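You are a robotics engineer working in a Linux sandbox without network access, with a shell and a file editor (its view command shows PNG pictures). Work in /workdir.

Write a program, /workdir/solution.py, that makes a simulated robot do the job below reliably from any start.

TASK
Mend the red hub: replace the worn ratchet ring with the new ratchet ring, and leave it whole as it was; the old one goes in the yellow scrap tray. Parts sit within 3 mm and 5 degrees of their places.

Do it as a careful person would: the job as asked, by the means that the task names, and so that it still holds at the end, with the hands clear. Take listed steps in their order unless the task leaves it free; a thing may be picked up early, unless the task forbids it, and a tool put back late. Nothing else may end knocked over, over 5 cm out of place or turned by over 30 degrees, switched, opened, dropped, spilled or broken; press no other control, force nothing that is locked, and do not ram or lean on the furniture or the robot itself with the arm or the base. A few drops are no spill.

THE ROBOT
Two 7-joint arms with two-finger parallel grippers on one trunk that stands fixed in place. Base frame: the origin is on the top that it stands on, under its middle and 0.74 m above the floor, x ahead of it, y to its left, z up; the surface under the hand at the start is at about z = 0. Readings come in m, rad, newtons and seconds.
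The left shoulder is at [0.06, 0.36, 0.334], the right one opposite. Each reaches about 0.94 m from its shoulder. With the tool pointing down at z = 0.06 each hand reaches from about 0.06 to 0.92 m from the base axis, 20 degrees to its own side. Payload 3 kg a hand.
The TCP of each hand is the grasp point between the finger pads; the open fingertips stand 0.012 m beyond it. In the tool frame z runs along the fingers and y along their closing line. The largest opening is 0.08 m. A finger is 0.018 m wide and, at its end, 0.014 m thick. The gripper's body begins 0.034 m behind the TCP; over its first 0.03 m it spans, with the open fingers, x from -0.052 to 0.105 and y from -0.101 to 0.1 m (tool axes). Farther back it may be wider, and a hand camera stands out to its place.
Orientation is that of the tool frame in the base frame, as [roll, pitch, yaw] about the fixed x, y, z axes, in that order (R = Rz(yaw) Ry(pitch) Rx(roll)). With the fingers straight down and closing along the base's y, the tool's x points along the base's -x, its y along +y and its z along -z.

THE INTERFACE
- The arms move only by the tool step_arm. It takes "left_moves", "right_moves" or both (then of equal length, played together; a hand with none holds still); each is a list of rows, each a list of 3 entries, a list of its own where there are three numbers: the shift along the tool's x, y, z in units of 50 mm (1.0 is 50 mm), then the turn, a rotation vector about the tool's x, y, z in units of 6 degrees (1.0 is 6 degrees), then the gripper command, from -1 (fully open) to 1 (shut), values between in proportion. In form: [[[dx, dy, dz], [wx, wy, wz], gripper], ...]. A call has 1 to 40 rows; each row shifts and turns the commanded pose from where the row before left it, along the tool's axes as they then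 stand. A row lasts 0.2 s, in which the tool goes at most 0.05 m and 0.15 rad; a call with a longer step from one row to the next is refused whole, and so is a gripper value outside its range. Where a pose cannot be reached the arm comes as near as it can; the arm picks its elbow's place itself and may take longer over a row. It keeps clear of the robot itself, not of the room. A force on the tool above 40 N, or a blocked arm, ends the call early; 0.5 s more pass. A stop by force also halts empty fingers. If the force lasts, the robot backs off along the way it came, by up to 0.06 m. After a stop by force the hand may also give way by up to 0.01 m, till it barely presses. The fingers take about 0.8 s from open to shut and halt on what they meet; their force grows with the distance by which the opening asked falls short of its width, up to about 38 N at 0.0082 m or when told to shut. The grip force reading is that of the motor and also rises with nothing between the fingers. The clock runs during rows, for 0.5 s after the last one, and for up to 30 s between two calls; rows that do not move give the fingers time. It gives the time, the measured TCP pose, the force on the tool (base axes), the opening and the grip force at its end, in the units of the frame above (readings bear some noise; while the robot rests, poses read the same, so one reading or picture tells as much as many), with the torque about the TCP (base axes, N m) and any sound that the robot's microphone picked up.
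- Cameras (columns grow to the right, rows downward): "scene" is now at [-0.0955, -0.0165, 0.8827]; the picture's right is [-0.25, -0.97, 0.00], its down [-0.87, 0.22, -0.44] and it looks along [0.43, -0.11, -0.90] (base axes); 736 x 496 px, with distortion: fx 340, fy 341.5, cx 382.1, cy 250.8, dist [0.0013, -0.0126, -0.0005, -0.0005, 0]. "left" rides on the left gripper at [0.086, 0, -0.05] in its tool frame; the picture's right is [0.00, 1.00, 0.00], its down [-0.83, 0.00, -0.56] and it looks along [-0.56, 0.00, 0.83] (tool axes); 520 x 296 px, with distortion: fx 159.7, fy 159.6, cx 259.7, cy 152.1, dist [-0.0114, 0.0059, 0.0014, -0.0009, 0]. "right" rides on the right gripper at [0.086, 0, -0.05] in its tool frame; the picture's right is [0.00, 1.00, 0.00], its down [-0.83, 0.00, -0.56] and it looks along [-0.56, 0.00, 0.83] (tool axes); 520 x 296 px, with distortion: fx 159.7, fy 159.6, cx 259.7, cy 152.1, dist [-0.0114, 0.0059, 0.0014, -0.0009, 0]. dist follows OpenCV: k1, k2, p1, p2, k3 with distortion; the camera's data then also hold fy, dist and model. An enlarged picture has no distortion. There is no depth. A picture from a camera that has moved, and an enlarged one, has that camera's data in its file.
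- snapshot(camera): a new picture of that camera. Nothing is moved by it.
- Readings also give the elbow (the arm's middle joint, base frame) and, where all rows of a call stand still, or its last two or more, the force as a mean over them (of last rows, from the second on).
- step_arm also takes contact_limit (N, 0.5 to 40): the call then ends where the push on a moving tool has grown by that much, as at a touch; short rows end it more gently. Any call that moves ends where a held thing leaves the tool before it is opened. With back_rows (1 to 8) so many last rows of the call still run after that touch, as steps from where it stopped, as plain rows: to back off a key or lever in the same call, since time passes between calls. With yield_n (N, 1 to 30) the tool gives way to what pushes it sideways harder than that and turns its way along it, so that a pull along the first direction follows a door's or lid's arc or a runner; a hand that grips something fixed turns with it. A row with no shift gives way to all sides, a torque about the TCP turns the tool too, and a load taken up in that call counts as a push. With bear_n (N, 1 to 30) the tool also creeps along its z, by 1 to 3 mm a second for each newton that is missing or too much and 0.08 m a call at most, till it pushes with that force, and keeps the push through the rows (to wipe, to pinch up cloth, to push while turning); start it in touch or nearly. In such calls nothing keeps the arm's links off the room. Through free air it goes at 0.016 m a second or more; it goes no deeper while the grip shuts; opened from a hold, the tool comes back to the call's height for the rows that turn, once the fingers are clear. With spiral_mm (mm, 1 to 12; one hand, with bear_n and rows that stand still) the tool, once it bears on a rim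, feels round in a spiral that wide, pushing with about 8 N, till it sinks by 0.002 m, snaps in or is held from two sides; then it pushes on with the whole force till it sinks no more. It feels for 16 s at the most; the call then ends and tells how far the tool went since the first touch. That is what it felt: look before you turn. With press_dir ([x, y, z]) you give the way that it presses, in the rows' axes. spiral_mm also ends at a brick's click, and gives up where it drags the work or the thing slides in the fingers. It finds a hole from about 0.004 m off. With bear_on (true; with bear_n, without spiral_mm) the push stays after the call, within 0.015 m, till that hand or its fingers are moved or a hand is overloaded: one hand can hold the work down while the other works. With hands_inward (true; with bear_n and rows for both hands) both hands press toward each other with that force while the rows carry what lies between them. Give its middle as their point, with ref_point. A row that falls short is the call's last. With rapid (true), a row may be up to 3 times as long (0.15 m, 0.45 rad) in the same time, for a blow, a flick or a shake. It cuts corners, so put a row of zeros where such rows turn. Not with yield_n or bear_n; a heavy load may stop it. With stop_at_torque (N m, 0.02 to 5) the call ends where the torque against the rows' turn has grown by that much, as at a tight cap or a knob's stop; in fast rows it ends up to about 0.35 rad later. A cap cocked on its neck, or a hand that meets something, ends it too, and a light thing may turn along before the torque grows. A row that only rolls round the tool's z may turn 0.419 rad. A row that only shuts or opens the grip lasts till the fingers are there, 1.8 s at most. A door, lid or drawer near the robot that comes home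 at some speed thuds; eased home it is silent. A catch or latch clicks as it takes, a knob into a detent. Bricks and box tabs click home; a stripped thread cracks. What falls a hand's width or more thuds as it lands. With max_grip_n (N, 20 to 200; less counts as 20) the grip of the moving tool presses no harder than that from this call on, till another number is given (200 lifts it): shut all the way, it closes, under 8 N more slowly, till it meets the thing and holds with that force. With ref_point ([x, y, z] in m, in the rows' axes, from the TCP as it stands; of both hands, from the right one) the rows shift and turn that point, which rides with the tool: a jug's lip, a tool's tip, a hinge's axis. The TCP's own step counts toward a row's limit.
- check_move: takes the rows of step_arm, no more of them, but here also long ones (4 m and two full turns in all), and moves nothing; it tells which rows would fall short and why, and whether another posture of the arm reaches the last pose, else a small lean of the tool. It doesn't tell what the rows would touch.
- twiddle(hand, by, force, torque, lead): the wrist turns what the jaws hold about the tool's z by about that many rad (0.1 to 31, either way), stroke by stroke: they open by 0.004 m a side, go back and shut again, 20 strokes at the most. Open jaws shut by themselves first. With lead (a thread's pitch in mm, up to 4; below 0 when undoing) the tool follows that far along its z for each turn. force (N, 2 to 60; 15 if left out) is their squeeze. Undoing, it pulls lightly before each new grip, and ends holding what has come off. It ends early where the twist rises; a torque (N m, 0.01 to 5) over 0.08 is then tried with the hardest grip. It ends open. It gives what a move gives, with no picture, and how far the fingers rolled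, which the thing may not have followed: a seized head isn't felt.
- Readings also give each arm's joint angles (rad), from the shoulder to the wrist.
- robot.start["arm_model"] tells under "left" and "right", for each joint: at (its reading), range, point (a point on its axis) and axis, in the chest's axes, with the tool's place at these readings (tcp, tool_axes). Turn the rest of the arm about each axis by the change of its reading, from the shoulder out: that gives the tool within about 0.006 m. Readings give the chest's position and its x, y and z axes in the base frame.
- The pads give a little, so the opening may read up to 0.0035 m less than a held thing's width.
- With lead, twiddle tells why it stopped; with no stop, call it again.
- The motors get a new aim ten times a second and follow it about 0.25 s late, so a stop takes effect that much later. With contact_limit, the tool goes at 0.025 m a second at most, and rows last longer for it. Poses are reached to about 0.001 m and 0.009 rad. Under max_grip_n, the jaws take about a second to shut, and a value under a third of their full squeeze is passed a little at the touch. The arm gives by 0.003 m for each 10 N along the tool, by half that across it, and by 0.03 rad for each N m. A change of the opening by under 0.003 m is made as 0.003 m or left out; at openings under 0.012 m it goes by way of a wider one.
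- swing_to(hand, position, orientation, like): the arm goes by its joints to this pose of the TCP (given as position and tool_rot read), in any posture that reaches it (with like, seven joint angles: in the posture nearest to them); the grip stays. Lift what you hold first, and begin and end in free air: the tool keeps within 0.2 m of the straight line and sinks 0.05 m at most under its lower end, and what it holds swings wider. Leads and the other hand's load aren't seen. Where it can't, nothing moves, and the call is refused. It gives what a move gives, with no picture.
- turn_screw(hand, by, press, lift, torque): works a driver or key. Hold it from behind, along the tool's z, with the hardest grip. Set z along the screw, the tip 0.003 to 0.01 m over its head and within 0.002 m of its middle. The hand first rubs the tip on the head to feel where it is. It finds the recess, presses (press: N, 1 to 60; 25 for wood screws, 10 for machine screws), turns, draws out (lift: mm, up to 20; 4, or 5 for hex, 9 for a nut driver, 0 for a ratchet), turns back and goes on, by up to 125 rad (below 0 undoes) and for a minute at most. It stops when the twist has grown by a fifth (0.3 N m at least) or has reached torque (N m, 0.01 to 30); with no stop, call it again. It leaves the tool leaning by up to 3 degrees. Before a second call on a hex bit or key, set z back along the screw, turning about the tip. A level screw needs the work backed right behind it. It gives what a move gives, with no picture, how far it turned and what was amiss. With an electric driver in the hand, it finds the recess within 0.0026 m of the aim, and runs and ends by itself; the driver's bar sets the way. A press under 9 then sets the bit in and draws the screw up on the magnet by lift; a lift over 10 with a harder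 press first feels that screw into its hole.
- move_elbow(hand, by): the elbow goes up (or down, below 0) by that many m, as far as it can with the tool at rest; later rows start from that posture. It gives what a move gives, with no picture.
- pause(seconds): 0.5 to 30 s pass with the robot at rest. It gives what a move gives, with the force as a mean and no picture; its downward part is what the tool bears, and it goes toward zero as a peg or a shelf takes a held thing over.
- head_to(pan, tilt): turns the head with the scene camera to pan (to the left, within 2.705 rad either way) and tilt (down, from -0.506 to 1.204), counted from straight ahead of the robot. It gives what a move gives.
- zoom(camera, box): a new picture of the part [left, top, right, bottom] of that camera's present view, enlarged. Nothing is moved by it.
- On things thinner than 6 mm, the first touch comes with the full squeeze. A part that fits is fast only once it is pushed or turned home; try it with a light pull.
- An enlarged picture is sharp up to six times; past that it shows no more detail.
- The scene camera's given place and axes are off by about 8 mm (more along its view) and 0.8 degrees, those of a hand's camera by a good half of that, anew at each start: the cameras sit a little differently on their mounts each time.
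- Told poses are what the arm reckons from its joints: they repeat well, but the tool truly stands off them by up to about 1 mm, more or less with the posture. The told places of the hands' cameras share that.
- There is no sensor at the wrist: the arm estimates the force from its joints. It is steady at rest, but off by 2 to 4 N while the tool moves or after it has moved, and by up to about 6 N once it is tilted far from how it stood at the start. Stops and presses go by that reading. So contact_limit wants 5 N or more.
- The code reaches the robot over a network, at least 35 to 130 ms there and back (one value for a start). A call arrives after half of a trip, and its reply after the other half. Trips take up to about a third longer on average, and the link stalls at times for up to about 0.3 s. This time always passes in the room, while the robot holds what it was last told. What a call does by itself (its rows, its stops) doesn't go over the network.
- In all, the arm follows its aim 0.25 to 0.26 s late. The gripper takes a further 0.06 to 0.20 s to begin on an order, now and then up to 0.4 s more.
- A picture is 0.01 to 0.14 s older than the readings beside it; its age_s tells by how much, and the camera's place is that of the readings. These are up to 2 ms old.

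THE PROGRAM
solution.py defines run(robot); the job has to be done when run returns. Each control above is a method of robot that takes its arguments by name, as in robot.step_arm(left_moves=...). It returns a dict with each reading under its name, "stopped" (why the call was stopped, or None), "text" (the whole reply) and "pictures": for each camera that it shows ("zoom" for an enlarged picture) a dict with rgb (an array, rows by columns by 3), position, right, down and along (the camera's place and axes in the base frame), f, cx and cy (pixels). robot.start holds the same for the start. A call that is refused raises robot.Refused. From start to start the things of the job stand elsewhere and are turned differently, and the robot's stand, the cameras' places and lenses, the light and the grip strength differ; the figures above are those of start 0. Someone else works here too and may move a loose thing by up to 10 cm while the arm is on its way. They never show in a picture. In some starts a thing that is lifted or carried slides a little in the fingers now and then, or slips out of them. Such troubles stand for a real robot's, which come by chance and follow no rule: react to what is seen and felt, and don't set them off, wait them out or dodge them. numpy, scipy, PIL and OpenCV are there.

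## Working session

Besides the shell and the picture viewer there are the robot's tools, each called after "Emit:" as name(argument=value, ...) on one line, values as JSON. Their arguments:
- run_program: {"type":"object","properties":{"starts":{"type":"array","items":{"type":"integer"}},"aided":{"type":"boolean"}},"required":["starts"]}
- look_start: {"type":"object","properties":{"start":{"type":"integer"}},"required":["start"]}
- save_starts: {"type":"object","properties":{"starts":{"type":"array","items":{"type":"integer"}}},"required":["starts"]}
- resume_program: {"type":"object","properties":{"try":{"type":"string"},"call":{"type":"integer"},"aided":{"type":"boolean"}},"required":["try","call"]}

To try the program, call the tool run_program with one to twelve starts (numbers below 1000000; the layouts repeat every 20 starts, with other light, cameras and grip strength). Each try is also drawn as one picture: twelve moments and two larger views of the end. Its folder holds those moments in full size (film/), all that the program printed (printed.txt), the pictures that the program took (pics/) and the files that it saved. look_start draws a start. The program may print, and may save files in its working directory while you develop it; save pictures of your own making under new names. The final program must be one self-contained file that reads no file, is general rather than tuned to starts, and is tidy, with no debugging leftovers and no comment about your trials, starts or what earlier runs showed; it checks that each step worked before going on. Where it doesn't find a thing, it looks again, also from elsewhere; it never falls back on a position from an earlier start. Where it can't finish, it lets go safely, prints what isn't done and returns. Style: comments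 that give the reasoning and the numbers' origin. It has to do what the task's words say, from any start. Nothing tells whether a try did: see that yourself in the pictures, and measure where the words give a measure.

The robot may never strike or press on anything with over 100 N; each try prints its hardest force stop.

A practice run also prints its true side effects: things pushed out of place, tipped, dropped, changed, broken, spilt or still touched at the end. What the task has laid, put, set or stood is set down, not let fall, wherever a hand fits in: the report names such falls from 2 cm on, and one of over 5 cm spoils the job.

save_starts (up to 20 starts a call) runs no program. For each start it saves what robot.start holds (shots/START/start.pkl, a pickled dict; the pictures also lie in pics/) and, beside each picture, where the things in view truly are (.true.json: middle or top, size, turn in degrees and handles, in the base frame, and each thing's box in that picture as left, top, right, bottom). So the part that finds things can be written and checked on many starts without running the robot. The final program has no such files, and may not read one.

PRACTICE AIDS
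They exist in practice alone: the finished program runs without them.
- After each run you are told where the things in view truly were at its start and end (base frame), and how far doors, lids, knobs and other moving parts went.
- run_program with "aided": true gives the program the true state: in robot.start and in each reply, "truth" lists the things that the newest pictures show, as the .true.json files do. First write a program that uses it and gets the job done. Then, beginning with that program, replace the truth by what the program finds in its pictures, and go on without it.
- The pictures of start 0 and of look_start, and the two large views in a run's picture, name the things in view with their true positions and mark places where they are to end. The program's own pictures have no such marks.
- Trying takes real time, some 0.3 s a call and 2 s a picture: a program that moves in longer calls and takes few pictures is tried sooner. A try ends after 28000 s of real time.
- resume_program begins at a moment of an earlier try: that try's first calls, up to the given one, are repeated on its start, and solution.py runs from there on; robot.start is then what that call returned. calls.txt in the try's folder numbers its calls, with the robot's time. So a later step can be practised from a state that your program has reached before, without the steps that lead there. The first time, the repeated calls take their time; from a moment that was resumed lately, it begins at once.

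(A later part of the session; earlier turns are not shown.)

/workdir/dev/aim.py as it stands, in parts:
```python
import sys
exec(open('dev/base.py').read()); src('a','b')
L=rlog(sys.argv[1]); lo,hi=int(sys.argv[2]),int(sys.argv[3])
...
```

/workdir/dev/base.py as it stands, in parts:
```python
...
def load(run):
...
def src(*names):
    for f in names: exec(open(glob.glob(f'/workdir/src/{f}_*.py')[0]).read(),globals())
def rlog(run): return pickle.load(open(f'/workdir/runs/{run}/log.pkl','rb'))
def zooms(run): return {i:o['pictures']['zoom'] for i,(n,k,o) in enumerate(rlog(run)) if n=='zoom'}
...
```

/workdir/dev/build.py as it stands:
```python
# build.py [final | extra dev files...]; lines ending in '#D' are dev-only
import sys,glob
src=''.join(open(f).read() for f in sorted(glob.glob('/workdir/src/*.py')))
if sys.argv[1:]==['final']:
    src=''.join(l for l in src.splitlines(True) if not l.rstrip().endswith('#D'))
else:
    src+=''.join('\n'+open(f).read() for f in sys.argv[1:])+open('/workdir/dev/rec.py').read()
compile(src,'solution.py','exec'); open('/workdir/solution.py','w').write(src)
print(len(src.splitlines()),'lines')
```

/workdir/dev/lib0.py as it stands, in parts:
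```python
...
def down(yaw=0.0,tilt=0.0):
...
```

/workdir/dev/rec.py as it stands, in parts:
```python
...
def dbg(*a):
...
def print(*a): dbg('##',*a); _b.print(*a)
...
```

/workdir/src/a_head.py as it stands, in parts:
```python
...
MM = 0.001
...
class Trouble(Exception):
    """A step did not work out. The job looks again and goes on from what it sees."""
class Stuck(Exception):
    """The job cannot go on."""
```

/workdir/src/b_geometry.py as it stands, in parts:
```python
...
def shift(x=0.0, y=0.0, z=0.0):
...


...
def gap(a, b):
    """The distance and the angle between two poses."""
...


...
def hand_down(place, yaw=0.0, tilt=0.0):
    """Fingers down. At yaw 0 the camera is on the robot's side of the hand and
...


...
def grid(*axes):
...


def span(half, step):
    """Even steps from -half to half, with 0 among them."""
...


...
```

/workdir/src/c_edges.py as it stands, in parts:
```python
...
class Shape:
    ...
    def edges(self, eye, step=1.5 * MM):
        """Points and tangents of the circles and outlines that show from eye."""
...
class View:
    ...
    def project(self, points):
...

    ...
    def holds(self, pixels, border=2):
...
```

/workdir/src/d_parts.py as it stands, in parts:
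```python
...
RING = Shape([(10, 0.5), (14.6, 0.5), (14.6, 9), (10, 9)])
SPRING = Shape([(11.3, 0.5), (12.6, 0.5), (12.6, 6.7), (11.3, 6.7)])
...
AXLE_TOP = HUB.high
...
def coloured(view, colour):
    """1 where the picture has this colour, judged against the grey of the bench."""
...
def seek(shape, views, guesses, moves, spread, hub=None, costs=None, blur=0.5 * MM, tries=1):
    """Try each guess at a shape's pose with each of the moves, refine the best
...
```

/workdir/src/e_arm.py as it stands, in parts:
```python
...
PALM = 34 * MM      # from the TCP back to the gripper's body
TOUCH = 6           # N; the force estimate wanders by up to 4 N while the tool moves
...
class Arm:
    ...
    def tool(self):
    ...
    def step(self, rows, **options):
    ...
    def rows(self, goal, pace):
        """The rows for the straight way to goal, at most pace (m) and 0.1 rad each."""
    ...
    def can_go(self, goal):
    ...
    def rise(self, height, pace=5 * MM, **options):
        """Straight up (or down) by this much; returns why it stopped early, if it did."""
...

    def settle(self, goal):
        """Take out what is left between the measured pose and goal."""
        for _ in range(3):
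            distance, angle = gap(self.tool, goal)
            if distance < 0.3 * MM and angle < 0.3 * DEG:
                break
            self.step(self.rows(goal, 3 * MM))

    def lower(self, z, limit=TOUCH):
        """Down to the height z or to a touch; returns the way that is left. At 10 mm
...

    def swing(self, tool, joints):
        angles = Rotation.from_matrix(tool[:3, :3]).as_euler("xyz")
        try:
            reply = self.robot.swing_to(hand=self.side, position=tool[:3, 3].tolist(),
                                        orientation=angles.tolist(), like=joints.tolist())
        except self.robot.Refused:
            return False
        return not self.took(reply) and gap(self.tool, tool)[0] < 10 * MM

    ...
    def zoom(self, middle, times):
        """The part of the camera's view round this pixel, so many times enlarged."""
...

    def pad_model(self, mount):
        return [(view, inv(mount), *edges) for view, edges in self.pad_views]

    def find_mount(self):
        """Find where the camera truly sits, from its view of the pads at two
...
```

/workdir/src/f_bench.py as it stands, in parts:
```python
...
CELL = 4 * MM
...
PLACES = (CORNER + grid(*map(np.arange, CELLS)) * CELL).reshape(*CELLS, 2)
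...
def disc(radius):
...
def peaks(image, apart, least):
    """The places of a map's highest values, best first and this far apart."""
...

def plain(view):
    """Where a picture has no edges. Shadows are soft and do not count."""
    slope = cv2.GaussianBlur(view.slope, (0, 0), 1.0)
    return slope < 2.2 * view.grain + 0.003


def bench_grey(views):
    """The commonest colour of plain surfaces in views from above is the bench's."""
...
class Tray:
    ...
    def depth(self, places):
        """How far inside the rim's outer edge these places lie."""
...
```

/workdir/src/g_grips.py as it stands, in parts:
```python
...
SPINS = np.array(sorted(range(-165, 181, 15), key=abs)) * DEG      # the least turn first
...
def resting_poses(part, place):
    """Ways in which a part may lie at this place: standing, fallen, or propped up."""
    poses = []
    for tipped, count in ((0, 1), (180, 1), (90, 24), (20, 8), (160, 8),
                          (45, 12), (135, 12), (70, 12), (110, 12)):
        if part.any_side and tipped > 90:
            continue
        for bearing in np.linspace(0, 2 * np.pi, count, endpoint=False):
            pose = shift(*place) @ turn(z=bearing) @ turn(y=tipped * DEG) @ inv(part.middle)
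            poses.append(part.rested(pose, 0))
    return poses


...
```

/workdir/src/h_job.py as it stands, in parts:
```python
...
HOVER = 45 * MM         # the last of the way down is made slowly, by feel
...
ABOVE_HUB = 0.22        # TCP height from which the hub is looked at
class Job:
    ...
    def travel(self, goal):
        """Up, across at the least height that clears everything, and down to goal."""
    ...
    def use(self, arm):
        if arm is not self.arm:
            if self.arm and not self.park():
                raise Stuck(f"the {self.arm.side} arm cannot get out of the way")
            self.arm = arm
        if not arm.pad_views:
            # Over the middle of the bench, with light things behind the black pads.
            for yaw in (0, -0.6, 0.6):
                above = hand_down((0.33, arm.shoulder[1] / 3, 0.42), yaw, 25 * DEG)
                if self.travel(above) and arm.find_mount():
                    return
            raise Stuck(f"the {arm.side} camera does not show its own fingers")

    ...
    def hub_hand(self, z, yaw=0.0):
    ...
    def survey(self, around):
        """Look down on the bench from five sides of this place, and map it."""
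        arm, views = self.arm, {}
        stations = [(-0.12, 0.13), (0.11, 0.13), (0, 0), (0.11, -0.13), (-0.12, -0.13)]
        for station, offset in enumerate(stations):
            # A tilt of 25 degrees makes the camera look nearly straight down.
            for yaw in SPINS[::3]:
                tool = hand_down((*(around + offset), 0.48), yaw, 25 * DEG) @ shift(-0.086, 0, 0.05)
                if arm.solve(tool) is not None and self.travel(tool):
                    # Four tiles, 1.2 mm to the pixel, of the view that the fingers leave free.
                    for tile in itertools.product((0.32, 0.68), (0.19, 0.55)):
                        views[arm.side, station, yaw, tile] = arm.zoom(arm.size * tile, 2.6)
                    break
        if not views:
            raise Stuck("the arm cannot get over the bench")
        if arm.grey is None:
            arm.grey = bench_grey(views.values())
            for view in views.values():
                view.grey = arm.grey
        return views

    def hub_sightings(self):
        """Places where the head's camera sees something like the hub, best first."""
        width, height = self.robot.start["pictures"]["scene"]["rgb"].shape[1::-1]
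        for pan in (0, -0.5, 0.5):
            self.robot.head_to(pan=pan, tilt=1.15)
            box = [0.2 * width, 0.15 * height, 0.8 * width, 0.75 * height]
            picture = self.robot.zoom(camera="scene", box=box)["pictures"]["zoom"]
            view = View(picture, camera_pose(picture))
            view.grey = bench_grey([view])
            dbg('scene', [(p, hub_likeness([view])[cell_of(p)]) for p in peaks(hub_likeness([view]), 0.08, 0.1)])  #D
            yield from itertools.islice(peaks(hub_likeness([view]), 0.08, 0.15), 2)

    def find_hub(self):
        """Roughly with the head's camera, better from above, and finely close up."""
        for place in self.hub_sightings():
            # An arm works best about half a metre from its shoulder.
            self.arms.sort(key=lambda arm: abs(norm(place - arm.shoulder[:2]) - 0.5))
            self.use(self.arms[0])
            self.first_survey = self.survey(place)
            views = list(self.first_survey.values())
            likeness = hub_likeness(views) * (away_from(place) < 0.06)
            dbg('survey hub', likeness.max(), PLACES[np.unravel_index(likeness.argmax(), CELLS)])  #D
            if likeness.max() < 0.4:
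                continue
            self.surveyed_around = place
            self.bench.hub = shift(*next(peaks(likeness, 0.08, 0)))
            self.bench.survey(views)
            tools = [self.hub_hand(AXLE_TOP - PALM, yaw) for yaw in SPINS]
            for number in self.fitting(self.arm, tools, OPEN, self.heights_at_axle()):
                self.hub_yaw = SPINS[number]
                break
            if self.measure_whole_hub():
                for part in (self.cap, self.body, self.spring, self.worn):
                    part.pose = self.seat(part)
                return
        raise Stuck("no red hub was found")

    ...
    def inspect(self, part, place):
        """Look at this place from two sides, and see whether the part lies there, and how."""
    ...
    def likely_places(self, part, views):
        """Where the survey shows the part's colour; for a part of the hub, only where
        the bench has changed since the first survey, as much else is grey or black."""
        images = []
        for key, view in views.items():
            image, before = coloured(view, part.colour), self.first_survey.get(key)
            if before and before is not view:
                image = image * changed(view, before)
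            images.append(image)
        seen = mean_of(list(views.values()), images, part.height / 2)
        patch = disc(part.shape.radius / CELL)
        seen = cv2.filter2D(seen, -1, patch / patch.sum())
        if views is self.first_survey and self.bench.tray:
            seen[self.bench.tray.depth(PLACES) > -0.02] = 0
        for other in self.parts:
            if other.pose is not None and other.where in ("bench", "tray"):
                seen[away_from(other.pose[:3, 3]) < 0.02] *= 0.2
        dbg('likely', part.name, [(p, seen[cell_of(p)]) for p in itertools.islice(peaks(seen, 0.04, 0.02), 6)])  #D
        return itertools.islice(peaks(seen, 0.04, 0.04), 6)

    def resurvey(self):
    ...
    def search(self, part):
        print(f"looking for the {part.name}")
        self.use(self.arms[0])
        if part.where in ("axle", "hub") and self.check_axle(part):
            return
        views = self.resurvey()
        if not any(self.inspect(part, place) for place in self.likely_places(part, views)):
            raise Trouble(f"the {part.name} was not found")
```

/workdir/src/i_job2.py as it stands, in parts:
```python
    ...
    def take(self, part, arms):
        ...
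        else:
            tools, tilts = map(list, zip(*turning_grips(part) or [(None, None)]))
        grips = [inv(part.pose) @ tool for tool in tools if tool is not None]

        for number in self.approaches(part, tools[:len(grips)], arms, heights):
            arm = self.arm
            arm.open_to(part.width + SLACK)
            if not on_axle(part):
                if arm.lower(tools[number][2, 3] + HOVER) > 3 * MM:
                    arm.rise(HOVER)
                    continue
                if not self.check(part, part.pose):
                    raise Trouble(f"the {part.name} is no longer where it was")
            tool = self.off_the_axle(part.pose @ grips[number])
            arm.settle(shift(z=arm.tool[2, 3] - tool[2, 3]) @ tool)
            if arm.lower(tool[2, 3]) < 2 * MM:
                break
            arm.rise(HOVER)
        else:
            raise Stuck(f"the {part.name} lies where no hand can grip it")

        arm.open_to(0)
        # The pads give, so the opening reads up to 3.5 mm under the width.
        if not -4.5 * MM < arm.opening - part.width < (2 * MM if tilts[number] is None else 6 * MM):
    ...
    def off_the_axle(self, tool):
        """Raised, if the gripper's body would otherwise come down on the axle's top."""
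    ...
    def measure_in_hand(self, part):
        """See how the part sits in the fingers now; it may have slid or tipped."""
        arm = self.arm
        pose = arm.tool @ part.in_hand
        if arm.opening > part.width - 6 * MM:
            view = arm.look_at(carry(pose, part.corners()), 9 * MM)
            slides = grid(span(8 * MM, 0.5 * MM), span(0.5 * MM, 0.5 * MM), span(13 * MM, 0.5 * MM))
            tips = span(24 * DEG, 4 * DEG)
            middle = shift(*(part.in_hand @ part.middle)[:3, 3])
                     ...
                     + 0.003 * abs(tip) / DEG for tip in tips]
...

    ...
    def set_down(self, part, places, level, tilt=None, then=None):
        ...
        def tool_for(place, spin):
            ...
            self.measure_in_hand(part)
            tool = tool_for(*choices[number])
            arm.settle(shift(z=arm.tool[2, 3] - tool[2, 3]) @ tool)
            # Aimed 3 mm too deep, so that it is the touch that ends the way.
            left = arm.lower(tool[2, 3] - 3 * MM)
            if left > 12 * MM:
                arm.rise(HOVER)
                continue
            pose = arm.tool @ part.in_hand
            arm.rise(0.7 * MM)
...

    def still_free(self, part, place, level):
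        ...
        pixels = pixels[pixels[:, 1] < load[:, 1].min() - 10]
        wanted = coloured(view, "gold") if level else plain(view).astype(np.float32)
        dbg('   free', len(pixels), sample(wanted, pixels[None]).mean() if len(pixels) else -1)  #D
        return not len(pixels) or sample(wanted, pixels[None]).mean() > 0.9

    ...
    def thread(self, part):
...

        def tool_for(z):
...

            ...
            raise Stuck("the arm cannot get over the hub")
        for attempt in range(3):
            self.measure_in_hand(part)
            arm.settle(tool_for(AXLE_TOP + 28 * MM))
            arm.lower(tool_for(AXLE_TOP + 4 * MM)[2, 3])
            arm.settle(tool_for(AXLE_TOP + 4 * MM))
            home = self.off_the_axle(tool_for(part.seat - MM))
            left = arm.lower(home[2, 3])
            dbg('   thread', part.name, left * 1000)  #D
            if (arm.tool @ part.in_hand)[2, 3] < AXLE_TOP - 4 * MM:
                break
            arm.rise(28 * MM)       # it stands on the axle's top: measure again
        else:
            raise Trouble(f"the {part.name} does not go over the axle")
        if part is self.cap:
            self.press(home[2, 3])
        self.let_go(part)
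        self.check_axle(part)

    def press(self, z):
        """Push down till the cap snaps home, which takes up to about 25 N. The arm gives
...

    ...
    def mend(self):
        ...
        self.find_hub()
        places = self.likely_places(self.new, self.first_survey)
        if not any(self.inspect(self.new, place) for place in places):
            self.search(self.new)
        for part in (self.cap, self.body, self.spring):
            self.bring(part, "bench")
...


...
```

```bash
cd /workdir && cat dev/view.py | head -40; cat > dev/z.py <<'EOF'
import sys
exec(open('dev/base.py').read())
Z=zooms(sys.argv[1]); ids=[int(a) for a in sys.argv[2:]]
ims=[]
for i in ids:
    im=(255*(Z[i]['rgb']/255.)**.8).astype('uint8').copy(); cv2.putText(im,str(i),(4,16),0,.55,(255,0,255),2); ims.append(im)
cols=3 if len(ims)>4 else 2
h,w=max(i.shape[0] for i in ims),max(i.shape[1] for i in ims)
M=np.zeros((h*((len(ims)+cols-1)//cols),w*min(cols,len(ims)),3),'uint8')
for n,im in enumerate(ims): M[n//cols*h:n//cols*h+im.shape[0],n%cols*w:n%cols*w+im.shape[1]]=im
cv2.imwrite('m.png',M[...,::-1])
EOF
python3 dev/z.py 011_start6 106 149 150 83; cat runs/011_start1/out.txt | grep likely; python3 - <<'EOF'
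import json,glob
for s in range(20):
    f=glob.glob(f'/workdir/shots/{s}/*scene*.true.json')+glob.glob(f'/workdir/shots/{s}/pics/*scene*.true.json')
    T=json.load(open(f[0]))
    if s==1: print(json.dumps(T)[:3000])
EOF
```

```text
import sys,pickle,cv2,numpy as np
def montage(ims,cols,W=None,labels=None):
    out=[]
    for k,i in enumerate(ims):
        if W: i=cv2.resize(i,(W,int(round(i.shape[0]*W/i.shape[1]))),interpolation=cv2.INTER_AREA if i.shape[1]>W else cv2.INTER_CUBIC)
        i=np.ascontiguousarray(i)
        if labels: cv2.putText(i,str(labels[k]),(3,12),0,.42,(0,255,0),1)
        out.append(i)
    H=max(i.shape[0] for i in out);Wm=max(i.shape[1] for i in out)
    out=[np.pad(i,((0,H-i.shape[0]),(0,Wm-i.shape[1]),(0,0))) for i in out]
    while len(out)%cols: out.append(np.zeros_like(out[0]))
    return np.vstack([np.hstack(out[k:k+cols]) for k in range(0,len(out),cols)])
def save(name,rgb): cv2.imwrite(name,np.ascontiguousarray(rgb[...,::-1]))
if __name__=='__main__':
    L=pickle.load(open(sys.argv[1]+'/log.pkl','rb'))
    idx=[int(x) for x in sys.argv[4:]]
    save('m.png',montage([L[i]['pic']['rgb'] for i in idx],int(sys.argv[2]),int(sys.argv[3]),[f"{i} {L[i]['tag']}" for i in idx]))
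likely new ring [(array([ 0.248, -0.616]), np.float32(0.49454534)), (array([ 0.272, -0.488]), np.float32(0.49064556)), (array([0.172, 0.36 ]), np.float32(0.4327705)), (array([0.172, 0.296]), np.float32(0.42796278)), (array([ 0.312, -0.616]), np.float32(0.4115825)), (array([ 0.252, -0.536]), np.float32(0.38922873))]
{"time_s": 0.0, "things": [{"name": "new ratchet ring", "centre": [0.362, -0.123, 0.005], "size": [0.03, 0.03, 0.009], "yaw": 10.0, "tilt": 0, "foot_top_z": [0.0, 0.009], "box": [329, 315, 339, 325]}, {"name": "black freehub body", "centre": [0.26, -0.215, 0.14], "size": [0.04, 0.04, 0.04], "yaw": -90.0, "tilt": 0, "foot_top_z": [0.12, 0.16], "box": [367, 304, 381, 322]}, {"name": "axle end cap", "centre": [0.26, -0.215, 0.168], "size": [0.022, 0.022, 0.016], "yaw": -90.0, "tilt": 0, "foot_top_z": [0.16, 0.176], "box": [369, 302, 378, 312]}, {"name": "scrap", "top": [0.37, -0.36, 0.004], "size": [0.124, 0.094], "yaw": -90.0}, {"name": "seventeen-tooth sprocket", "centre": [0.281, -0.485, 0.046], "size": [0.072, 0.07, 0.002], "yaw": 180.0, "tilt": 90, "foot_top_z": [0.009, 0.083], "box": [437, 273, 452, 294]}, {"name": "twenty-one-tooth sprocket", "centre": [0.282, -0.525, 0.054], "size": [0.088, 0.086, 0.002], "yaw": 180.0, "tilt": 90, "foot_top_z": [0.008, 0.1], "box": [445, 265, 463, 290]}, {"name": "hub service leaflet", "centre": [0.564, -0.238, 0.133], "size": [0.42, 0.193, 0.265], "yaw": -98.0, "tilt": 0, "foot_top_z": [0.0, 0.265], "box": [256, 182, 404, 302]}, {"name": "sprocket cluster", "centre": [0.28, -0.606, 0.072], "size": [0.124, 0.122, 0.01], "yaw": 90.0, "tilt": 91, "foot_top_z": [0.01, 0.134], "box": [462, 247, 488, 283]}, {"name": "yellow scrap tray", "centre": [0.37, -0.36, 0.015], "size": [0.13, 0.1, 0.03], "yaw": -90.0, "tilt": 0, "foot_top_z":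 [0.0, 0.03], "box": [374, 265, 420, 305]}, {"name": "fifteen-tooth sprocket", "centre": [0.28, -0.564, 0.042], "size": [0.063, 0.063, 0.004], "yaw": -90.0, "tilt": 89, "foot_top_z": [0.01, 0.074], "box": [457, 266, 471, 283]}, {"name": "bike computer", "centre": [0.44, 0.04, 0.009], "size": [0.046, 0.068, 0.018], "yaw": -90.0, "tilt": 0, "foot_top_z": [0.0, 0.018], "box": [265, 311, 285, 336]}, {"name": "sprocket holder", "centre": [0.28, -0.565, 0.019], "size": [0.21, 0.1, 0.038], "yaw": -90.0, "tilt": 0, "foot_top_z": [0.0, 0.038], "box": [428, 261, 494, 300]}, {"name": "nineteen-tooth sprocket", "centre": [0.282, -0.645, 0.05], "size": [0.08, 0.078, 0.002], "yaw": 180.0, "tilt": 90, "foot_top_z": [0.008, 0.091], "box": [477, 253, 490, 274]}, {"name": "short silver riser", "centre": [0.33, 0.04, 0.005], "size": [0.028, 0.084, 0.01], "yaw": -90.0, "tilt": 0, "foot_top_z": [0.0, 0.01], "box": [278, 341, 295, 368]}]}
```

View /workdir/m.png

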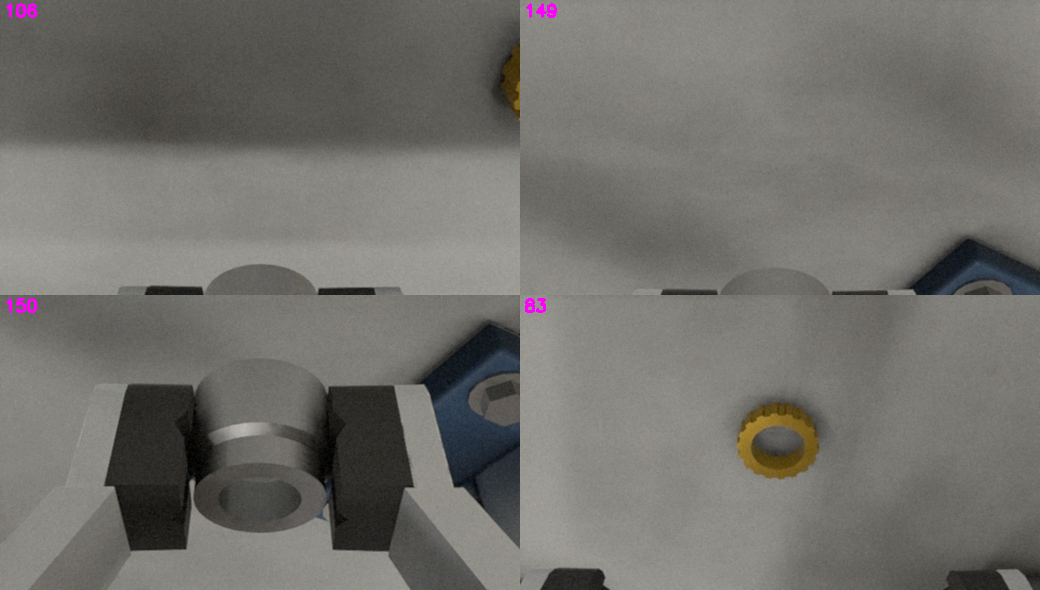

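```bash
cd /workdir && python3 dev/z.py 011_start1 31 32 33 34 44 45 46 47 50 51 52 53; python3 - <<'EOF'
import json,glob
seen={}
for s in range(20):
    for f in glob.glob(f'/workdir/shots/{s}/**/*.true.json',recursive=True):
        for t in json.load(open(f))['things']:
            seen.setdefault(t['name'],{})[s]=t
for n,d in seen.items():
    t=list(d.values())[0]; print(n,len(d),t.get('size'))
print([ (s,t['yaw']) for s,t in seen['new ratchet ring'].items()])
print([ (s,t['yaw']) for s,t in seen['black freehub body'].items()])
EOF
```

```text
new ratchet ring 20 [0.03, 0.03, 0.009]
black freehub body 20 [0.04, 0.04, 0.04]
axle end cap 20 [0.022, 0.022, 0.016]
scrap 20 [0.124, 0.094]
sprocket cluster 18 [0.124, 0.122, 0.01]
twenty-one-tooth sprocket 18 [0.088, 0.086, 0.002]
nineteen-tooth sprocket 15 [0.08, 0.078, 0.002]
fifteen-tooth sprocket 17 [0.063, 0.063, 0.004]
seventeen-tooth sprocket 18 [0.072, 0.07, 0.002]
sprocket holder 13 [0.21, 0.1, 0.038]
hub service leaflet 17 [0.42, 0.193, 0.265]
cassette leaflet 5 [0.42, 0.193, 0.265]
yellow scrap tray 13 [0.13, 0.1, 0.03]
bike computer 18 [0.046, 0.068, 0.018]
short silver riser 9 [0.028, 0.084, 0.01]
grey arm pad 4 [0.054, 0.088, 0.021]
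tall red riser 1 [0.028, 0.084, 0.02]
[(0, -24.0), (1, 10.0), (2, -129.0), (3, -163.0), (4, -114.0), (5, 180.0), (6, -36.0), (7, -89.0), (8, -160.0), (9, 51.0), (10, 88.0), (11, -178.0), (12, 110.0), (13, -153.0), (14, 1.0), (15, 162.0), (16, -43.0), (17, 124.0), (18, 126.0), (19, -145.0)]
[(0, -90.0), (1, -90.0), (2, -90.0), (3, -90.0), (4, -90.0), (5, -90.0), (6, -90.0), (7, -90.0), (8, -90.0), (9, -90.0), (10, -90.0), (11, -90.0), (12, -90.0), (13, -90.0), (14, -90.0), (15, -90.0), (16, -90.0), (17, -90.0), (18, -90.0), (19, -90.0)]
```

View /workdir/m.png

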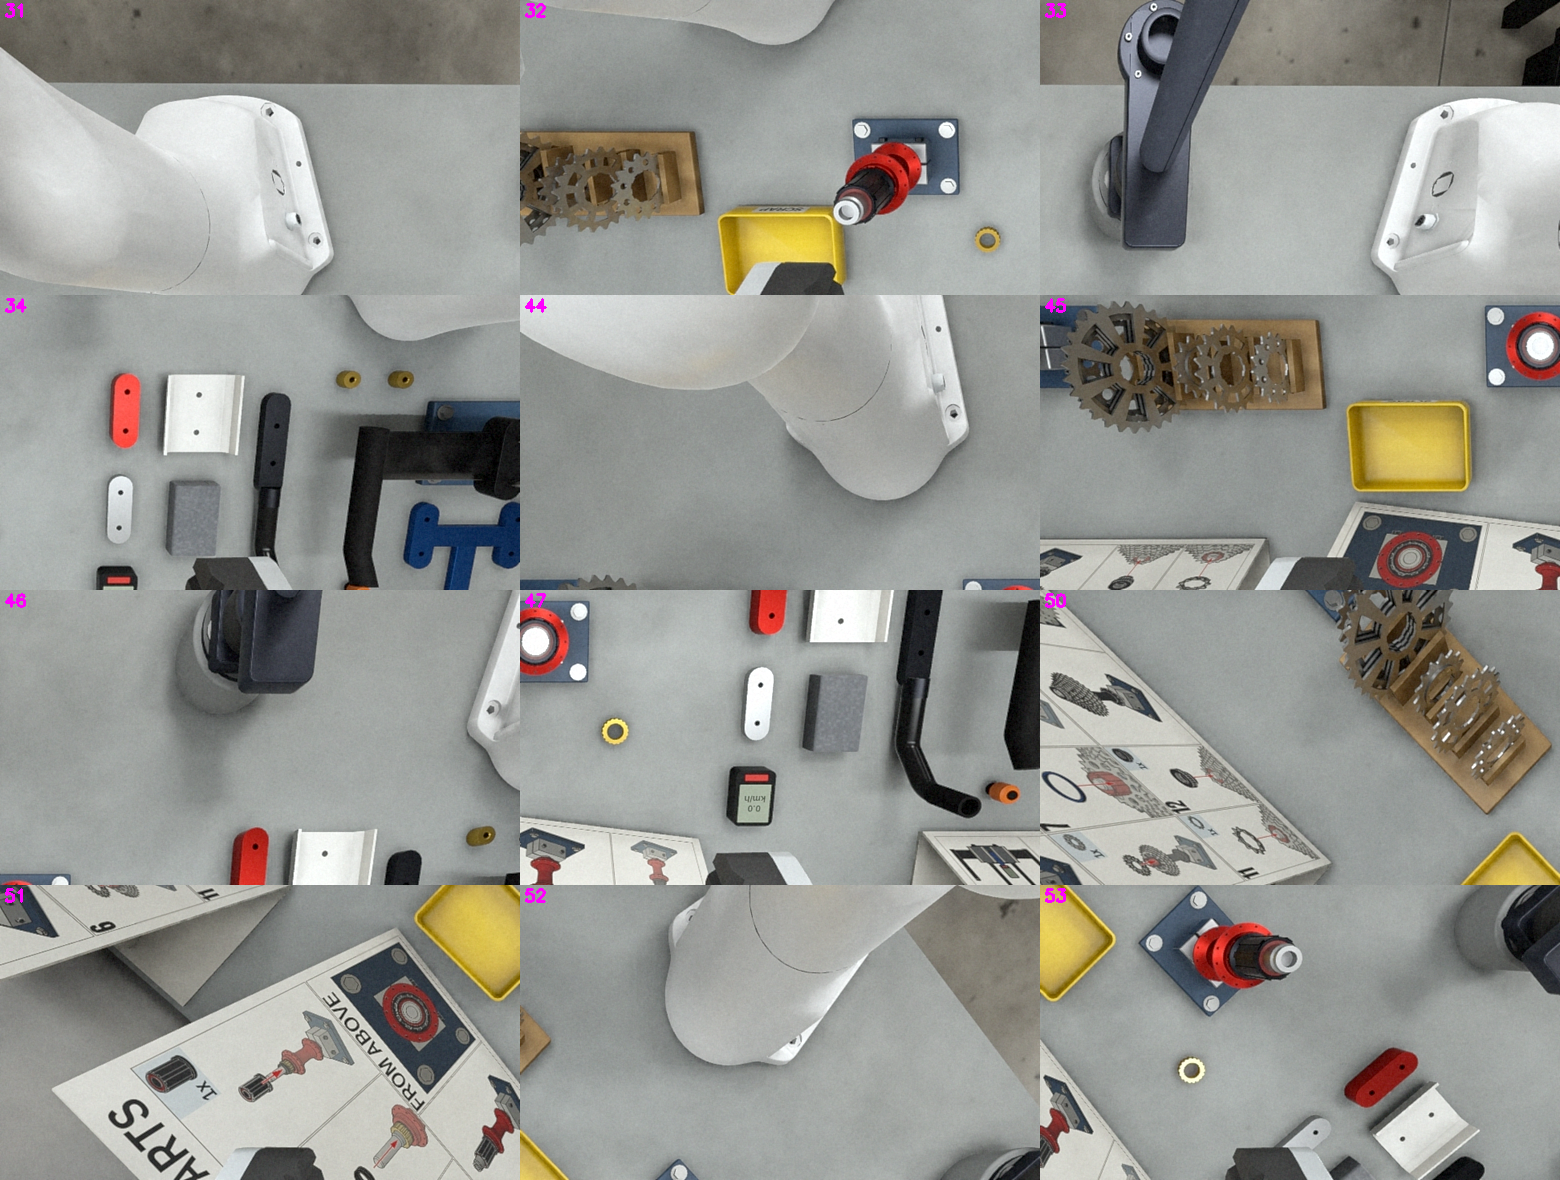

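```bash
cd /workdir && cat > dev/ed.py <<'EOF'
def sub(f,a,b):
    import glob
    f=glob.glob(f'/workdir/src/{f}_*.py')[0]; s=open(f).read()
    assert s.count(a)==1,(f,s.count(a),a[:60]); open(f,'w').write(s.replace(a,b))
def cut(f,a,z,b):
    "replace from a up to (not including) z"
    import glob
    f=glob.glob(f'/workdir/src/{f}_*.py')[0]; s=open(f).read()
    assert s.count(a)==1,(f,s.count(a),a[:60]); i=s.index(a); j=s.index(z,i+len(a)) if z else len(s)
    open(f,'w').write(s[:i]+b+s[j:])
EOF
python3 - <<'EOF'
exec(open('dev/ed.py').read())
cut('e','    def settle(self, goal):','    def swing(','''    def lower(self, goal):
        """Over goal, then down to it or to a touch; returns the way that is left.

        Friction leaves the arm up to 1 mm off its aim, and about equally far while it
        keeps going one way. So it is aimed anew twice on the way down. At 10 mm a
        second it stops within 3 mm, or some 10 N, of even a rigid touch."""
        over = shift(z=self.tool[2, 3] - goal[2, 3]) @ goal
        if gap(self.tool, over)[0] > MM:
            self.step(self.rows(over, 3 * MM))
        for short in (12 * MM, 4 * MM, 0):
            if self.tool[2, 3] - goal[2, 3] > 1.5 * short:
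                if self.step(self.rows(shift(z=short) @ goal, 2 * MM), contact_limit=TOUCH):
                    break
        return self.tool[2, 3] - goal[2, 3]

''')
sub('e','''    def pad_model(self, mount):''','''    def tiles(self):
        """Four pictures that cover the part of the view that the fingers leave free."""
        return [self.zoom(self.size * at, 2.6) for at in itertools.product((0.32, 0.68), (0.19, 0.55))]

    def pad_model(self, mount):''')
sub('h','''                if self.travel(above) and arm.find_mount():
                    return''','''                if self.travel(above) and arm.find_mount():
                    arm.grey = bench_grey(arm.tiles())
                    return''')
cut('h','''                    # Four tiles, 1.2''','''    def hub_sightings''','''                    for tile, view in enumerate(arm.tiles()):
                        views[arm.side, station, yaw, tile] = view
                    break
        if not views:
            raise Stuck("the arm cannot get over the bench")
        arm.grey = bench_grey(views.values())
        for view in views.values():
            view.grey = arm.grey
        return views

''')
sub('h','''                self.hub_yaw = SPINS[number]
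                break
''','''                if (self.travel(shift(z=ABOVE_HUB - tools[number][2, 3]) @ tools[number])
                        and self.arm.can_go(tools[number])):
                    self.hub_yaw = SPINS[number]
                    break
''')
sub('h','''            tools = [self.hub_hand(AXLE_TOP - PALM, yaw) for yaw in SPINS]''','''            tools = [hand_down((*self.bench.hub[:2, 3], AXLE_TOP - PALM), yaw) for yaw in SPINS]''')
sub('h','''        seen = cv2.filter2D(seen, -1, patch / patch.sum())
        if views is self.first_survey and self.bench.tray:
            seen[self.bench.tray.depth(PLACES) > -0.02] = 0
''','''        around = disc(part.shape.radius / CELL + 4) - np.pad(disc(part.shape.radius / CELL + 1), 3)
        seen = cv2.filter2D(seen, -1, np.pad(patch, 4) / patch.sum() - around / around.sum())
''')
sub('h','''        return itertools.islice(peaks(seen, 0.04, 0.04), 6)
''','''        return list(itertools.islice(peaks(seen, 0.04, 0.03), 15))

    def find_new_ring(self):
        """Other things are yellow too, so places with the edges of a flat ring come first."""
        def likeness(place):
            views = [view for view in self.first_survey.values()
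                     if view.holds(view.project([*place, 0]), 15)]
            moves = grid(span(8 * MM, MM), span(8 * MM, MM), [0])
            return seek(RING, views, [shift(*place)], moves, [MM, MM, 0.2 * MM, 1e-4])[1] if views else 0

        places = sorted(self.likely_places(self.new, self.first_survey), key=likeness, reverse=True)
        dbg('ring', [(p, likeness(p)) for p in places[:4]])  #D
        if not any(self.inspect(self.new, place) for place in places[:3]):
            self.search(self.new)
''')
sub('h','''for place in self.likely_places(part, views)):''','''for place in self.likely_places(part, views)[:5]):''')
sub('i','''        places = self.likely_places(self.new, self.first_survey)
        if not any(self.inspect(self.new, place) for place in places):
            self.search(self.new)
''','''        self.find_new_ring()
''')
sub('g','''        if part.any_side and tipped > 90:''','''        if part.shape in (RING, SPRING) and tipped > 90:       # their outlines are the same both ways''')
sub('i','''                if arm.lower(tools[number][2, 3] + HOVER) > 3 * MM:''','''                hover = shift(z=HOVER) @ tools[number]
                if arm.tool[2, 3] > hover[2, 3] + 3 * MM and arm.lower(hover) > 3 * MM:''')
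sub('i','''            tool = self.off_the_axle(part.pose @ grips[number])
            arm.settle(shift(z=arm.tool[2, 3] - tool[2, 3]) @ tool)
            if arm.lower(tool[2, 3]) < 2 * MM:''','''            if arm.lower(self.off_the_axle(part.pose @ grips[number])) < 2 * MM:''')
cut('i','''            tool = tool_for(*choices[number])
''','''            pose = arm.tool @ part.in_hand
            arm.rise(0.7''','''            # Aimed 3 mm too deep, so that it is the touch that ends the way.
            if arm.lower(shift(z=-3 * MM) @ tool_for(*choices[number])) > 12 * MM:
                arm.rise(HOVER)
                self.resurvey()
                raise Trouble(f"something is in the way where the {part.name} was to go")
''')
sub('i','''        wanted = coloured(view, "gold") if level else plain(view).astype(np.float32)
''','''        wanted = coloured(view, "gold") if level else plain(view, 2).astype(np.float32)
''')
sub('f','''def plain(view):
    """Where a picture has no edges. Shadows are soft and do not count."""
    slope = cv2.GaussianBlur(view.slope, (0, 0), 1.0)
    return slope < 2.2 * view.grain + 0.003''','''def plain(view, lenience=1):
    """Where a picture has no edges. Shadows are soft and do not count."""
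    slope = cv2.GaussianBlur(view.slope, (0, 0), 1.0)
    return slope < lenience * (2.2 * view.grain + 0.003)''')
cut('i','''        for attempt in range(3):
            self.measure_in_hand(part)
            arm.settle''','''        if part is self.cap:''','''        for attempt in range(3):
            self.measure_in_hand(part)
            home = self.off_the_axle(tool_for(part.seat - MM))
            arm.lower(tool_for(AXLE_TOP + 3 * MM))
            # Now the axle guides it. A touch resets the aim, which eases any rubbing.
            for _ in range(6):
                z = arm.tool[2, 3]
                touched = arm.rise(home[2, 3] - z, 2 * MM, contact_limit=TOUCH)
                if not touched or arm.tool[2, 3] > z - 2 * MM or arm.tool[2, 3] < home[2, 3] + 3 * MM:
                    break
            dbg('   thread', part.name, (arm.tool - home)[:3, 3] * 1000)  #D
            if (arm.tool @ part.in_hand)[2, 3] < AXLE_TOP - 4 * MM:
                break
            arm.rise(28 * MM)       # it stands on the axle's top: measure again
        else:
            raise Trouble(f"the {part.name} does not go over the axle")
''')
sub('i','''            self.press(home[2, 3])''','''            self.press()''')
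sub('i','''    def press(self, z):''','''    def press(self):''')
EOF
python3 dev/build.py; cat > dev/o.sh <<'EOF'
#!/bin/bash
# o.sh run [from] [to]: out.txt without zooms and swings
awk -v lo=${2:-0} -v hi=${3:-99999} '{ if ($1 ~ /^[0-9]+$/) n=$1; if (n>=lo && n<=hi) print }' /workdir/runs/$1/out.txt | grep -v '^ *[0-9]* zoom$' | grep -v '^ *[0-9]* swing [lr]' | sed 's/np.float[0-9]*//g; s/array//g' | cut -c1-${W:-190}
EOF
cat > dev/s.sh <<'EOF'
#!/bin/bash
# s.sh prefix: only notes of each run
for d in /workdir/runs/$1*; do echo "== $(basename $d)"; grep -v '^ *[0-9]* \(zoom\|swing [lr]\|step_\)' $d/out.txt | grep -${2:-v} "${3:-^scene}" | sed 's/np.float[0-9]*//g; s/array//g' | cut -c1-${W:-170}; done
EOF
chmod +x dev/*.sh
```

```text
1575 lines
```

Emit:
run_program(starts=[1,6])

```text
start 1: the program ran to its end; ended at 475 s after 360 calls; force stops 0; side effects: none; picture: runs/012_start1/film.png
truly, at the start (base frame, m): new ratchet ring middle [0.362, -0.123, 0.005], turned 10.0 degrees; black freehub body middle [0.26, -0.215, 0.14], turned -90.0 degrees; axle end cap middle [0.26, -0.215, 0.168], turned -90.0 degrees; scrap top [0.37, -0.36, 0.004], turned -90.0 degrees; seventeen-tooth sprocket middle [0.281, -0.485, 0.046], turned 180.0 degrees; twenty-one-tooth sprocket middle [0.282, -0.525, 0.054], turned 180.0 degrees; hub service leaflet middle [0.564, -0.238, 0.133], turned -98.0 degrees; sprocket cluster middle [0.28, -0.606, 0.072], turned 90.0 degrees; yellow scrap tray middle [0.37, -0.36, 0.015], turned -90.0 degrees; fifteen-tooth sprocket middle [0.28, -0.564, 0.042], turned -90.0 degrees; bike computer middle [0.44, 0.04, 0.009], turned -90.0 degrees; sprocket holder middle [0.28, -0.565, 0.019], turned -90.0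 degrees; nineteen-tooth sprocket middle [0.282, -0.645, 0.05], turned 180.0 degrees; short silver riser middle [0.33, 0.04, 0.005], turned -90.0 degrees
truly, at the end (base frame, m): new ratchet ring middle [0.26, -0.215, 0.124], turned 15.0 degrees; black freehub body middle [0.26, -0.215, 0.14], turned 15.0 degrees; axle end cap middle [0.144, -0.156, 0.008], turned -75.0 degrees; worn ratchet ring middle [0.366, -0.337, 0.009], turned -75.0 degrees; scrap top [0.37, -0.36, 0.004], turned -90.0 degrees; sprocket cluster middle [0.28, -0.606, 0.072], turned 90.0 degrees
the freehub body is no longer where it was
looking for the freehub body
Not done: the end cap lies where no hand can grip it.

start 6: the program ran to its end; ended at 490 s after 348 calls; force stops 0; side effects: none; picture: runs/012_start6/film.png
truly, at the start (base frame, m): new ratchet ring middle [0.161, -0.097, 0.005], turned -36.0 degrees; black freehub body middle [0.31, -0.215, 0.14], turned -90.0 degrees; axle end cap middle [0.31, -0.215, 0.168], turned -90.0 degrees; scrap top [0.42, -0.36, 0.004], turned -90.0 degrees; seventeen-tooth sprocket middle [0.331, -0.485, 0.046], turned 180.0 degrees; twenty-one-tooth sprocket middle [0.332, -0.525, 0.054], turned 180.0 degrees; sprocket cluster middle [0.33, -0.606, 0.072], turned 90.0 degrees; fifteen-tooth sprocket middle [0.33, -0.564, 0.042], turned -90.0 degrees; nineteen-tooth sprocket middle [0.332, -0.645, 0.05], turned 180.0 degrees; sprocket holder middle [0.33, -0.565, 0.019], turned -90.0 degrees; yellow scrap tray middle [0.42, -0.36, 0.015], turned -90.0 degrees; bike computer middle [0.49, 0.04, 0.009], turned -90.0 degrees
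truly, at the end (base frame, m): black freehub body middle [0.31, -0.215, 0.14], turned -89.0 degrees; axle end cap middle [0.31, -0.215, 0.168], turned -90.0 degrees; worn ratchet ring middle [0.417, -0.337, 0.009], turned -45.0 degrees; scrap top [0.42, -0.36, 0.004], turned -90.0 degrees
The hub is mended, and the worn ring lies in the scrap tray.
```

```bash
cd /workdir && dev/s.sh 012
```

```text
== 012_start1
  59 swing_to REFUSED it found no way there; nothing moved
  61 swing_to REFUSED it found no way there; nothing moved
  63 swing_to REFUSED it found no way there; nothing moved
  64 swing_to REFUSED it found no way there; nothing moved
survey hub 0.5627 [ 0.26  -0.212]
  70 swing_to REFUSED it found no way there; nothing moved
whole hub 0.6957 [ 0.2597 -0.2153  0.0005] [ 0.5413  0.6807  7.1631  6.8862  4.7272 -0.8546] [ 4.9796  4.3326 -0.7142]
likely new ring [(([ 0.332, -0.316]), (0.47904065)), (([0.172, 0.356]), (0.47487494)), (([0.172, 0.296]), (0.45514667)), (([ 0.336, -0.42 ]), (0.4260768)), (([ 0.408, -0.
ring [(([ 0.36 , -0.124]), (0.9192400269325459)), (([0.172, 0.296]), (0.508529782761039)), (([0.172, 0.356]), (0.4533652850788188)), (([ 0.292, -0.484]), (0.2036608875727
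   shows new ring 0.737 0.9958 [ 0.3622 -0.1227 -0.0008] 0.488
   seat end cap [-0.0485  0.2522  0.1688]
   shows end cap 0.7039 0.9223 [ 0.2596 -0.215   0.1606] 0.6922
  96 swing_to REFUSED it found no way there; nothing moved
   free 96 1
   in hand [-0.3641  0.0596 -0.0896] [-0.0737  0.0481  0.0002]
   shows end cap 0.4992 0.7975 [ 0.1446 -0.1558  0.0451] 0.3426
   shows end cap 0.6423 1 [ 0.1445 -0.1559 -0.    ] 0.02018
   seat freehub body [-0.262   0.0789  0.131 ]
   shows freehub body 0.7228 0.5143 [ 0.2594 -0.2152  0.1206] 0.09694
   free 86 1
   in hand [ 0.2785  0.0287 -0.1264] [0.0225 0.6716 0.0011]
   shows freehub body 0.5843 0.5823 [ 0.2317 -0.0886  0.0458] 0.8485
   shows freehub body 0.7697 0.7321 [ 0.2313 -0.0869  0.0001] 0.2549
   seat spring [-0.1903  0.0565 -0.1259]
   shows spring 0.7602 0.9524 [ 0.2595 -0.2152  0.1293] 0.3294
   free 96 1
   in hand [-0.9976  0.004   1.0194] [ 0.1367 -0.3337 -0.0008]
   shows spring 0.6933 0.7766 [ 0.3081 -0.0743  0.0439] 0.4484
   shows spring 0.7593 1 [ 0.3079 -0.0764 -0.    ] 0.1086
   seat worn ring [-0.432  -0.0043  0.258 ]
   shows worn ring 0.5032 0.6288 [ 0.2592 -0.2153  0.1207] 0.4005
   free 96 1
   in hand [-0.02    0.0085 -0.4413] [ 0.3037  0.9569 -0.0032]
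   shows worn ring 0.428 0.7249 [ 0.3635 -0.3362  0.05  ] 1.35
   shows worn ring 0.589 0.6658 [ 0.3661 -0.3367  0.004 ] 0.03936
axle 0.7773 [ 0.2601 -0.2151  0.0002] [ 0.3779  0.1446 -0.233 ]
   shows new ring 0.6507 1 [ 0.362  -0.1229 -0.0001] 0.1122
   in hand [ 0.096   0.047  -0.6107] [-0.1219 -0.3205 -0.0011]
   shows new ring 0.4578 0.9402 [ 0.2604 -0.2148  0.1987] 0.2344
   thread new ring [ 0.5388 -0.4359  8.564 ]
   seat new ring [-0.8937  0.203   0.0964]
   shows new ring 0.5465 0.465 [ 0.2592 -0.2149  0.1203] 0.1606
   shows spring 0.6249 1 [ 0.3088 -0.0775 -0.    ] 0.1229
   in hand [-1.1775  0.1454 -0.4058] [-0.3031 -0.154  -0.0002]
   shows spring 0.6867 0.8151 [ 0.2609 -0.2146  0.1982] 0.5702
   thread spring [ 0.2132 -0.5064  0.5543]
   seat spring [-0.1328 -0.0013 -0.1183]
   shows spring 0.7144 0.8985 [ 0.2599 -0.2151  0.1291] 0.296
   shows freehub body 0.01858 0 [ 0.2312 -0.0969  0.0001] 0.276
## the freehub body is no longer where it was
## looking for the freehub body
  295 swing_to REFUSED it found no way there; nothing moved
  297 swing_to REFUSED it found no way there; nothing moved
  299 swing_to REFUSED it found no way there; nothing moved
  300 swing_to REFUSED it found no way there; nothing moved
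likely freehub body [(([ 0.148, -0.04 ]), (0.506014)), (([0.396, 0.22 ]), (0.16066182)), (([ 0.76, -0.36]), (0.13456471)), (([0.008, 0.012]), (0.11882607)), (([0.288, 0.4
   shows freehub body 0.7975 0.5716 [ 0.1452 -0.0378 -0.0002] 0.3161
   shows freehub body 0.7587 0.7668 [ 0.1452 -0.0384  0.0004] 0.05509
   in hand [ 0.9686  0.1688 -0.5622] [-0.1345  0.7976  0.0001]
   shows freehub body 0.6079 0.5817 [ 0.2585 -0.2143  0.1987] 0.7351
   thread freehub body [ 0.0607 -0.1479  1.2618]
   seat freehub body [-0.1388 -0.0494  0.2709]
   shows freehub body 0.7158 0.5251 [ 0.2599 -0.2152  0.1205] 0.0992
  348 swing_to REFUSED it found no way there; nothing moved
  349 swing_to REFUSED it found no way there; nothing moved
  351 swing_to REFUSED it found no way there; nothing moved
  352 swing_to REFUSED it found no way there; nothing moved
## Not done: the end cap lies where no hand can grip it.
## cpu 23.48 calls 361
== 012_start6
  62 swing_to REFUSED it found no way there; nothing moved
  66 swing_to REFUSED it found no way there; nothing moved
  67 swing_to REFUSED it found no way there; nothing moved
survey hub 0.5711 [ 0.308 -0.212]
whole hub 0.6793 [ 0.3099 -0.2151  0.0001] [ 0.9226 -1.4921  2.7406  0.2532  7.2435 -4.1666] [ 2.1716  3.546  -3.3929]
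likely new ring [(([ 0.764, -0.124]), (0.7153749)), (([ 0.16 , -0.096]), (0.5383909)), (([ 0.384, -0.316]), (0.47564763)), (([0.22 , 0.356]), (0.4547469)), (([0.22 , 0.29
ring [(([ 0.16 , -0.096]), (0.9059351913521496)), (([0.22 , 0.296]), (0.47655336606592913)), (([0.22 , 0.356]), (0.4146740078772455)), (([ 0.764, -0.124]), (0.36203613368
   shows new ring 0.747 0.9948 [ 0.1609 -0.0967 -0.0007] 0.2455
   seat end cap [-0.3196  0.2118  0.08  ]
   shows end cap 0.692 0.959 [ 0.3095 -0.2149  0.1602] 0.7267
  108 swing_to REFUSED it found no way there; nothing moved
   free 96 1
   in hand [-0.0215  0.0603 -0.2859] [-0.0216 -0.2191 -0.    ]
   shows end cap 0.4712 0.7616 [ 0.1841 -0.1851  0.0448] 0.3522
   shows end cap 0.5434 0.9007 [ 0.1831 -0.1831 -0.0001] 0.03305
   seat freehub body [-0.5596 -0.1865  0.1197]
   shows freehub body 0.6994 0.5432 [ 0.3093 -0.2153  0.1202] 0.4893
   free 84 1
   in hand [ 0.1286  0.1602 -0.2547] [-0.1806 -0.3253 -0.0003]
   shows freehub body 0.5369 0.9237 [ 0.3763 -0.0726  0.0449] 0.3206
   shows freehub body 0.7324 0.7144 [ 0.377  -0.0703  0.0002] 0.03904
   seat spring [-0.4358 -0.0743 -0.0896]
   shows spring 0.6776 0.9379 [ 0.3094 -0.2152  0.129 ] 0.3112
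   free 96 1
   in hand [-1.0062  0.3988  1.3149] [-0.2842 -0.5831 -0.0002]
   shows spring 0.5611 0.8596 [ 0.2673 -0.0915  0.0439] 0.3017
   shows spring 0.5987 1 [ 0.2701 -0.0928 -0.    ] 0.02051
   seat worn ring [-0.7928 -0.3658  0.2525]
   shows worn ring 0.4892 0.5289 [ 0.3091 -0.2155  0.1203] 0.337
   free 96 1
   in hand [-0.3637  0.1423  0.6173] [ 0.2621  1.1508 -0.0072]
   shows worn ring 0.3913 0.649 [ 0.4166 -0.3367  0.0499] 1.019
   shows worn ring 0.59 0.7046 [ 0.4163 -0.337   0.004 ] 0.03353
axle 0.7044 [ 0.3098 -0.215  -0.0002] [-0.0796  0.0725 -0.2864]
   shows new ring 0.7176 0.9748 [ 0.1603 -0.0966  0.    ] 0.02471
   in hand [-0.4462  0.0527  0.0382] [ 0.3064  0.5585 -0.0007]
   shows new ring 0.5237 0.9922 [ 0.3103 -0.2147  0.1989] 0.752
   thread new ring [ 0.8126 -0.5558 10.3005]
   seat new ring [-0.4392 -0.3102  0.1358]
   shows new ring 0.5325 0.4322 [ 0.3093 -0.2153  0.1199] 0.2622
   shows spring 0.6902 1 [ 0.2687 -0.0924 -0.    ] 0.06665
   in hand [-0.8145  0.1405  0.2976] [-0.3042 -0.3065 -0.0015]
   shows spring 0.6642 0.8357 [ 0.3104 -0.2138  0.1979] 0.2836
   thread spring [ 0.0138 -0.0812  0.2648]
   seat spring [-0.9717 -0.3333 -0.1935]
   shows spring 0.6812 0.87 [ 0.3088 -0.2153  0.1286] 0.2433
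   shows freehub body 0.7093 0.7395 [ 0.377  -0.0707  0.0004] 0.1398
   in hand [ 0.3903  0.347  -0.656 ] [-0.3519 -0.8136  0.0044]
   shows freehub body 0.5565 0.7109 [ 0.3092 -0.2141  0.1982] 1.054
   thread freehub body [-0.0109 -0.2982 33.7398]
   seat freehub body [-0.9564 -0.1408  0.2913]
   shows freehub body 0.6919 0.5271 [ 0.3088 -0.2152  0.1201] 0.1928
   shows end cap 0.5726 0.9167 [ 0.1831 -0.1832 -0.0001] 0.0504
   in hand [-0.1555  0.0887 -0.142 ] [-0.0882 -0.0592 -0.0003]
   shows end cap 0.5157 0.7693 [ 0.3099 -0.2147  0.1981] 0.1085
   thread end cap [ 0.05   -0.2293  2.524 ]
   seat end cap [-0.2576  0.1342  0.1763]
   shows end cap 0.6963 0.9553 [ 0.3095 -0.2149  0.16  ] 0.9055
## The hub is mended, and the worn ring lies in the scrap tray.
## cpu 18.67 calls 349
```

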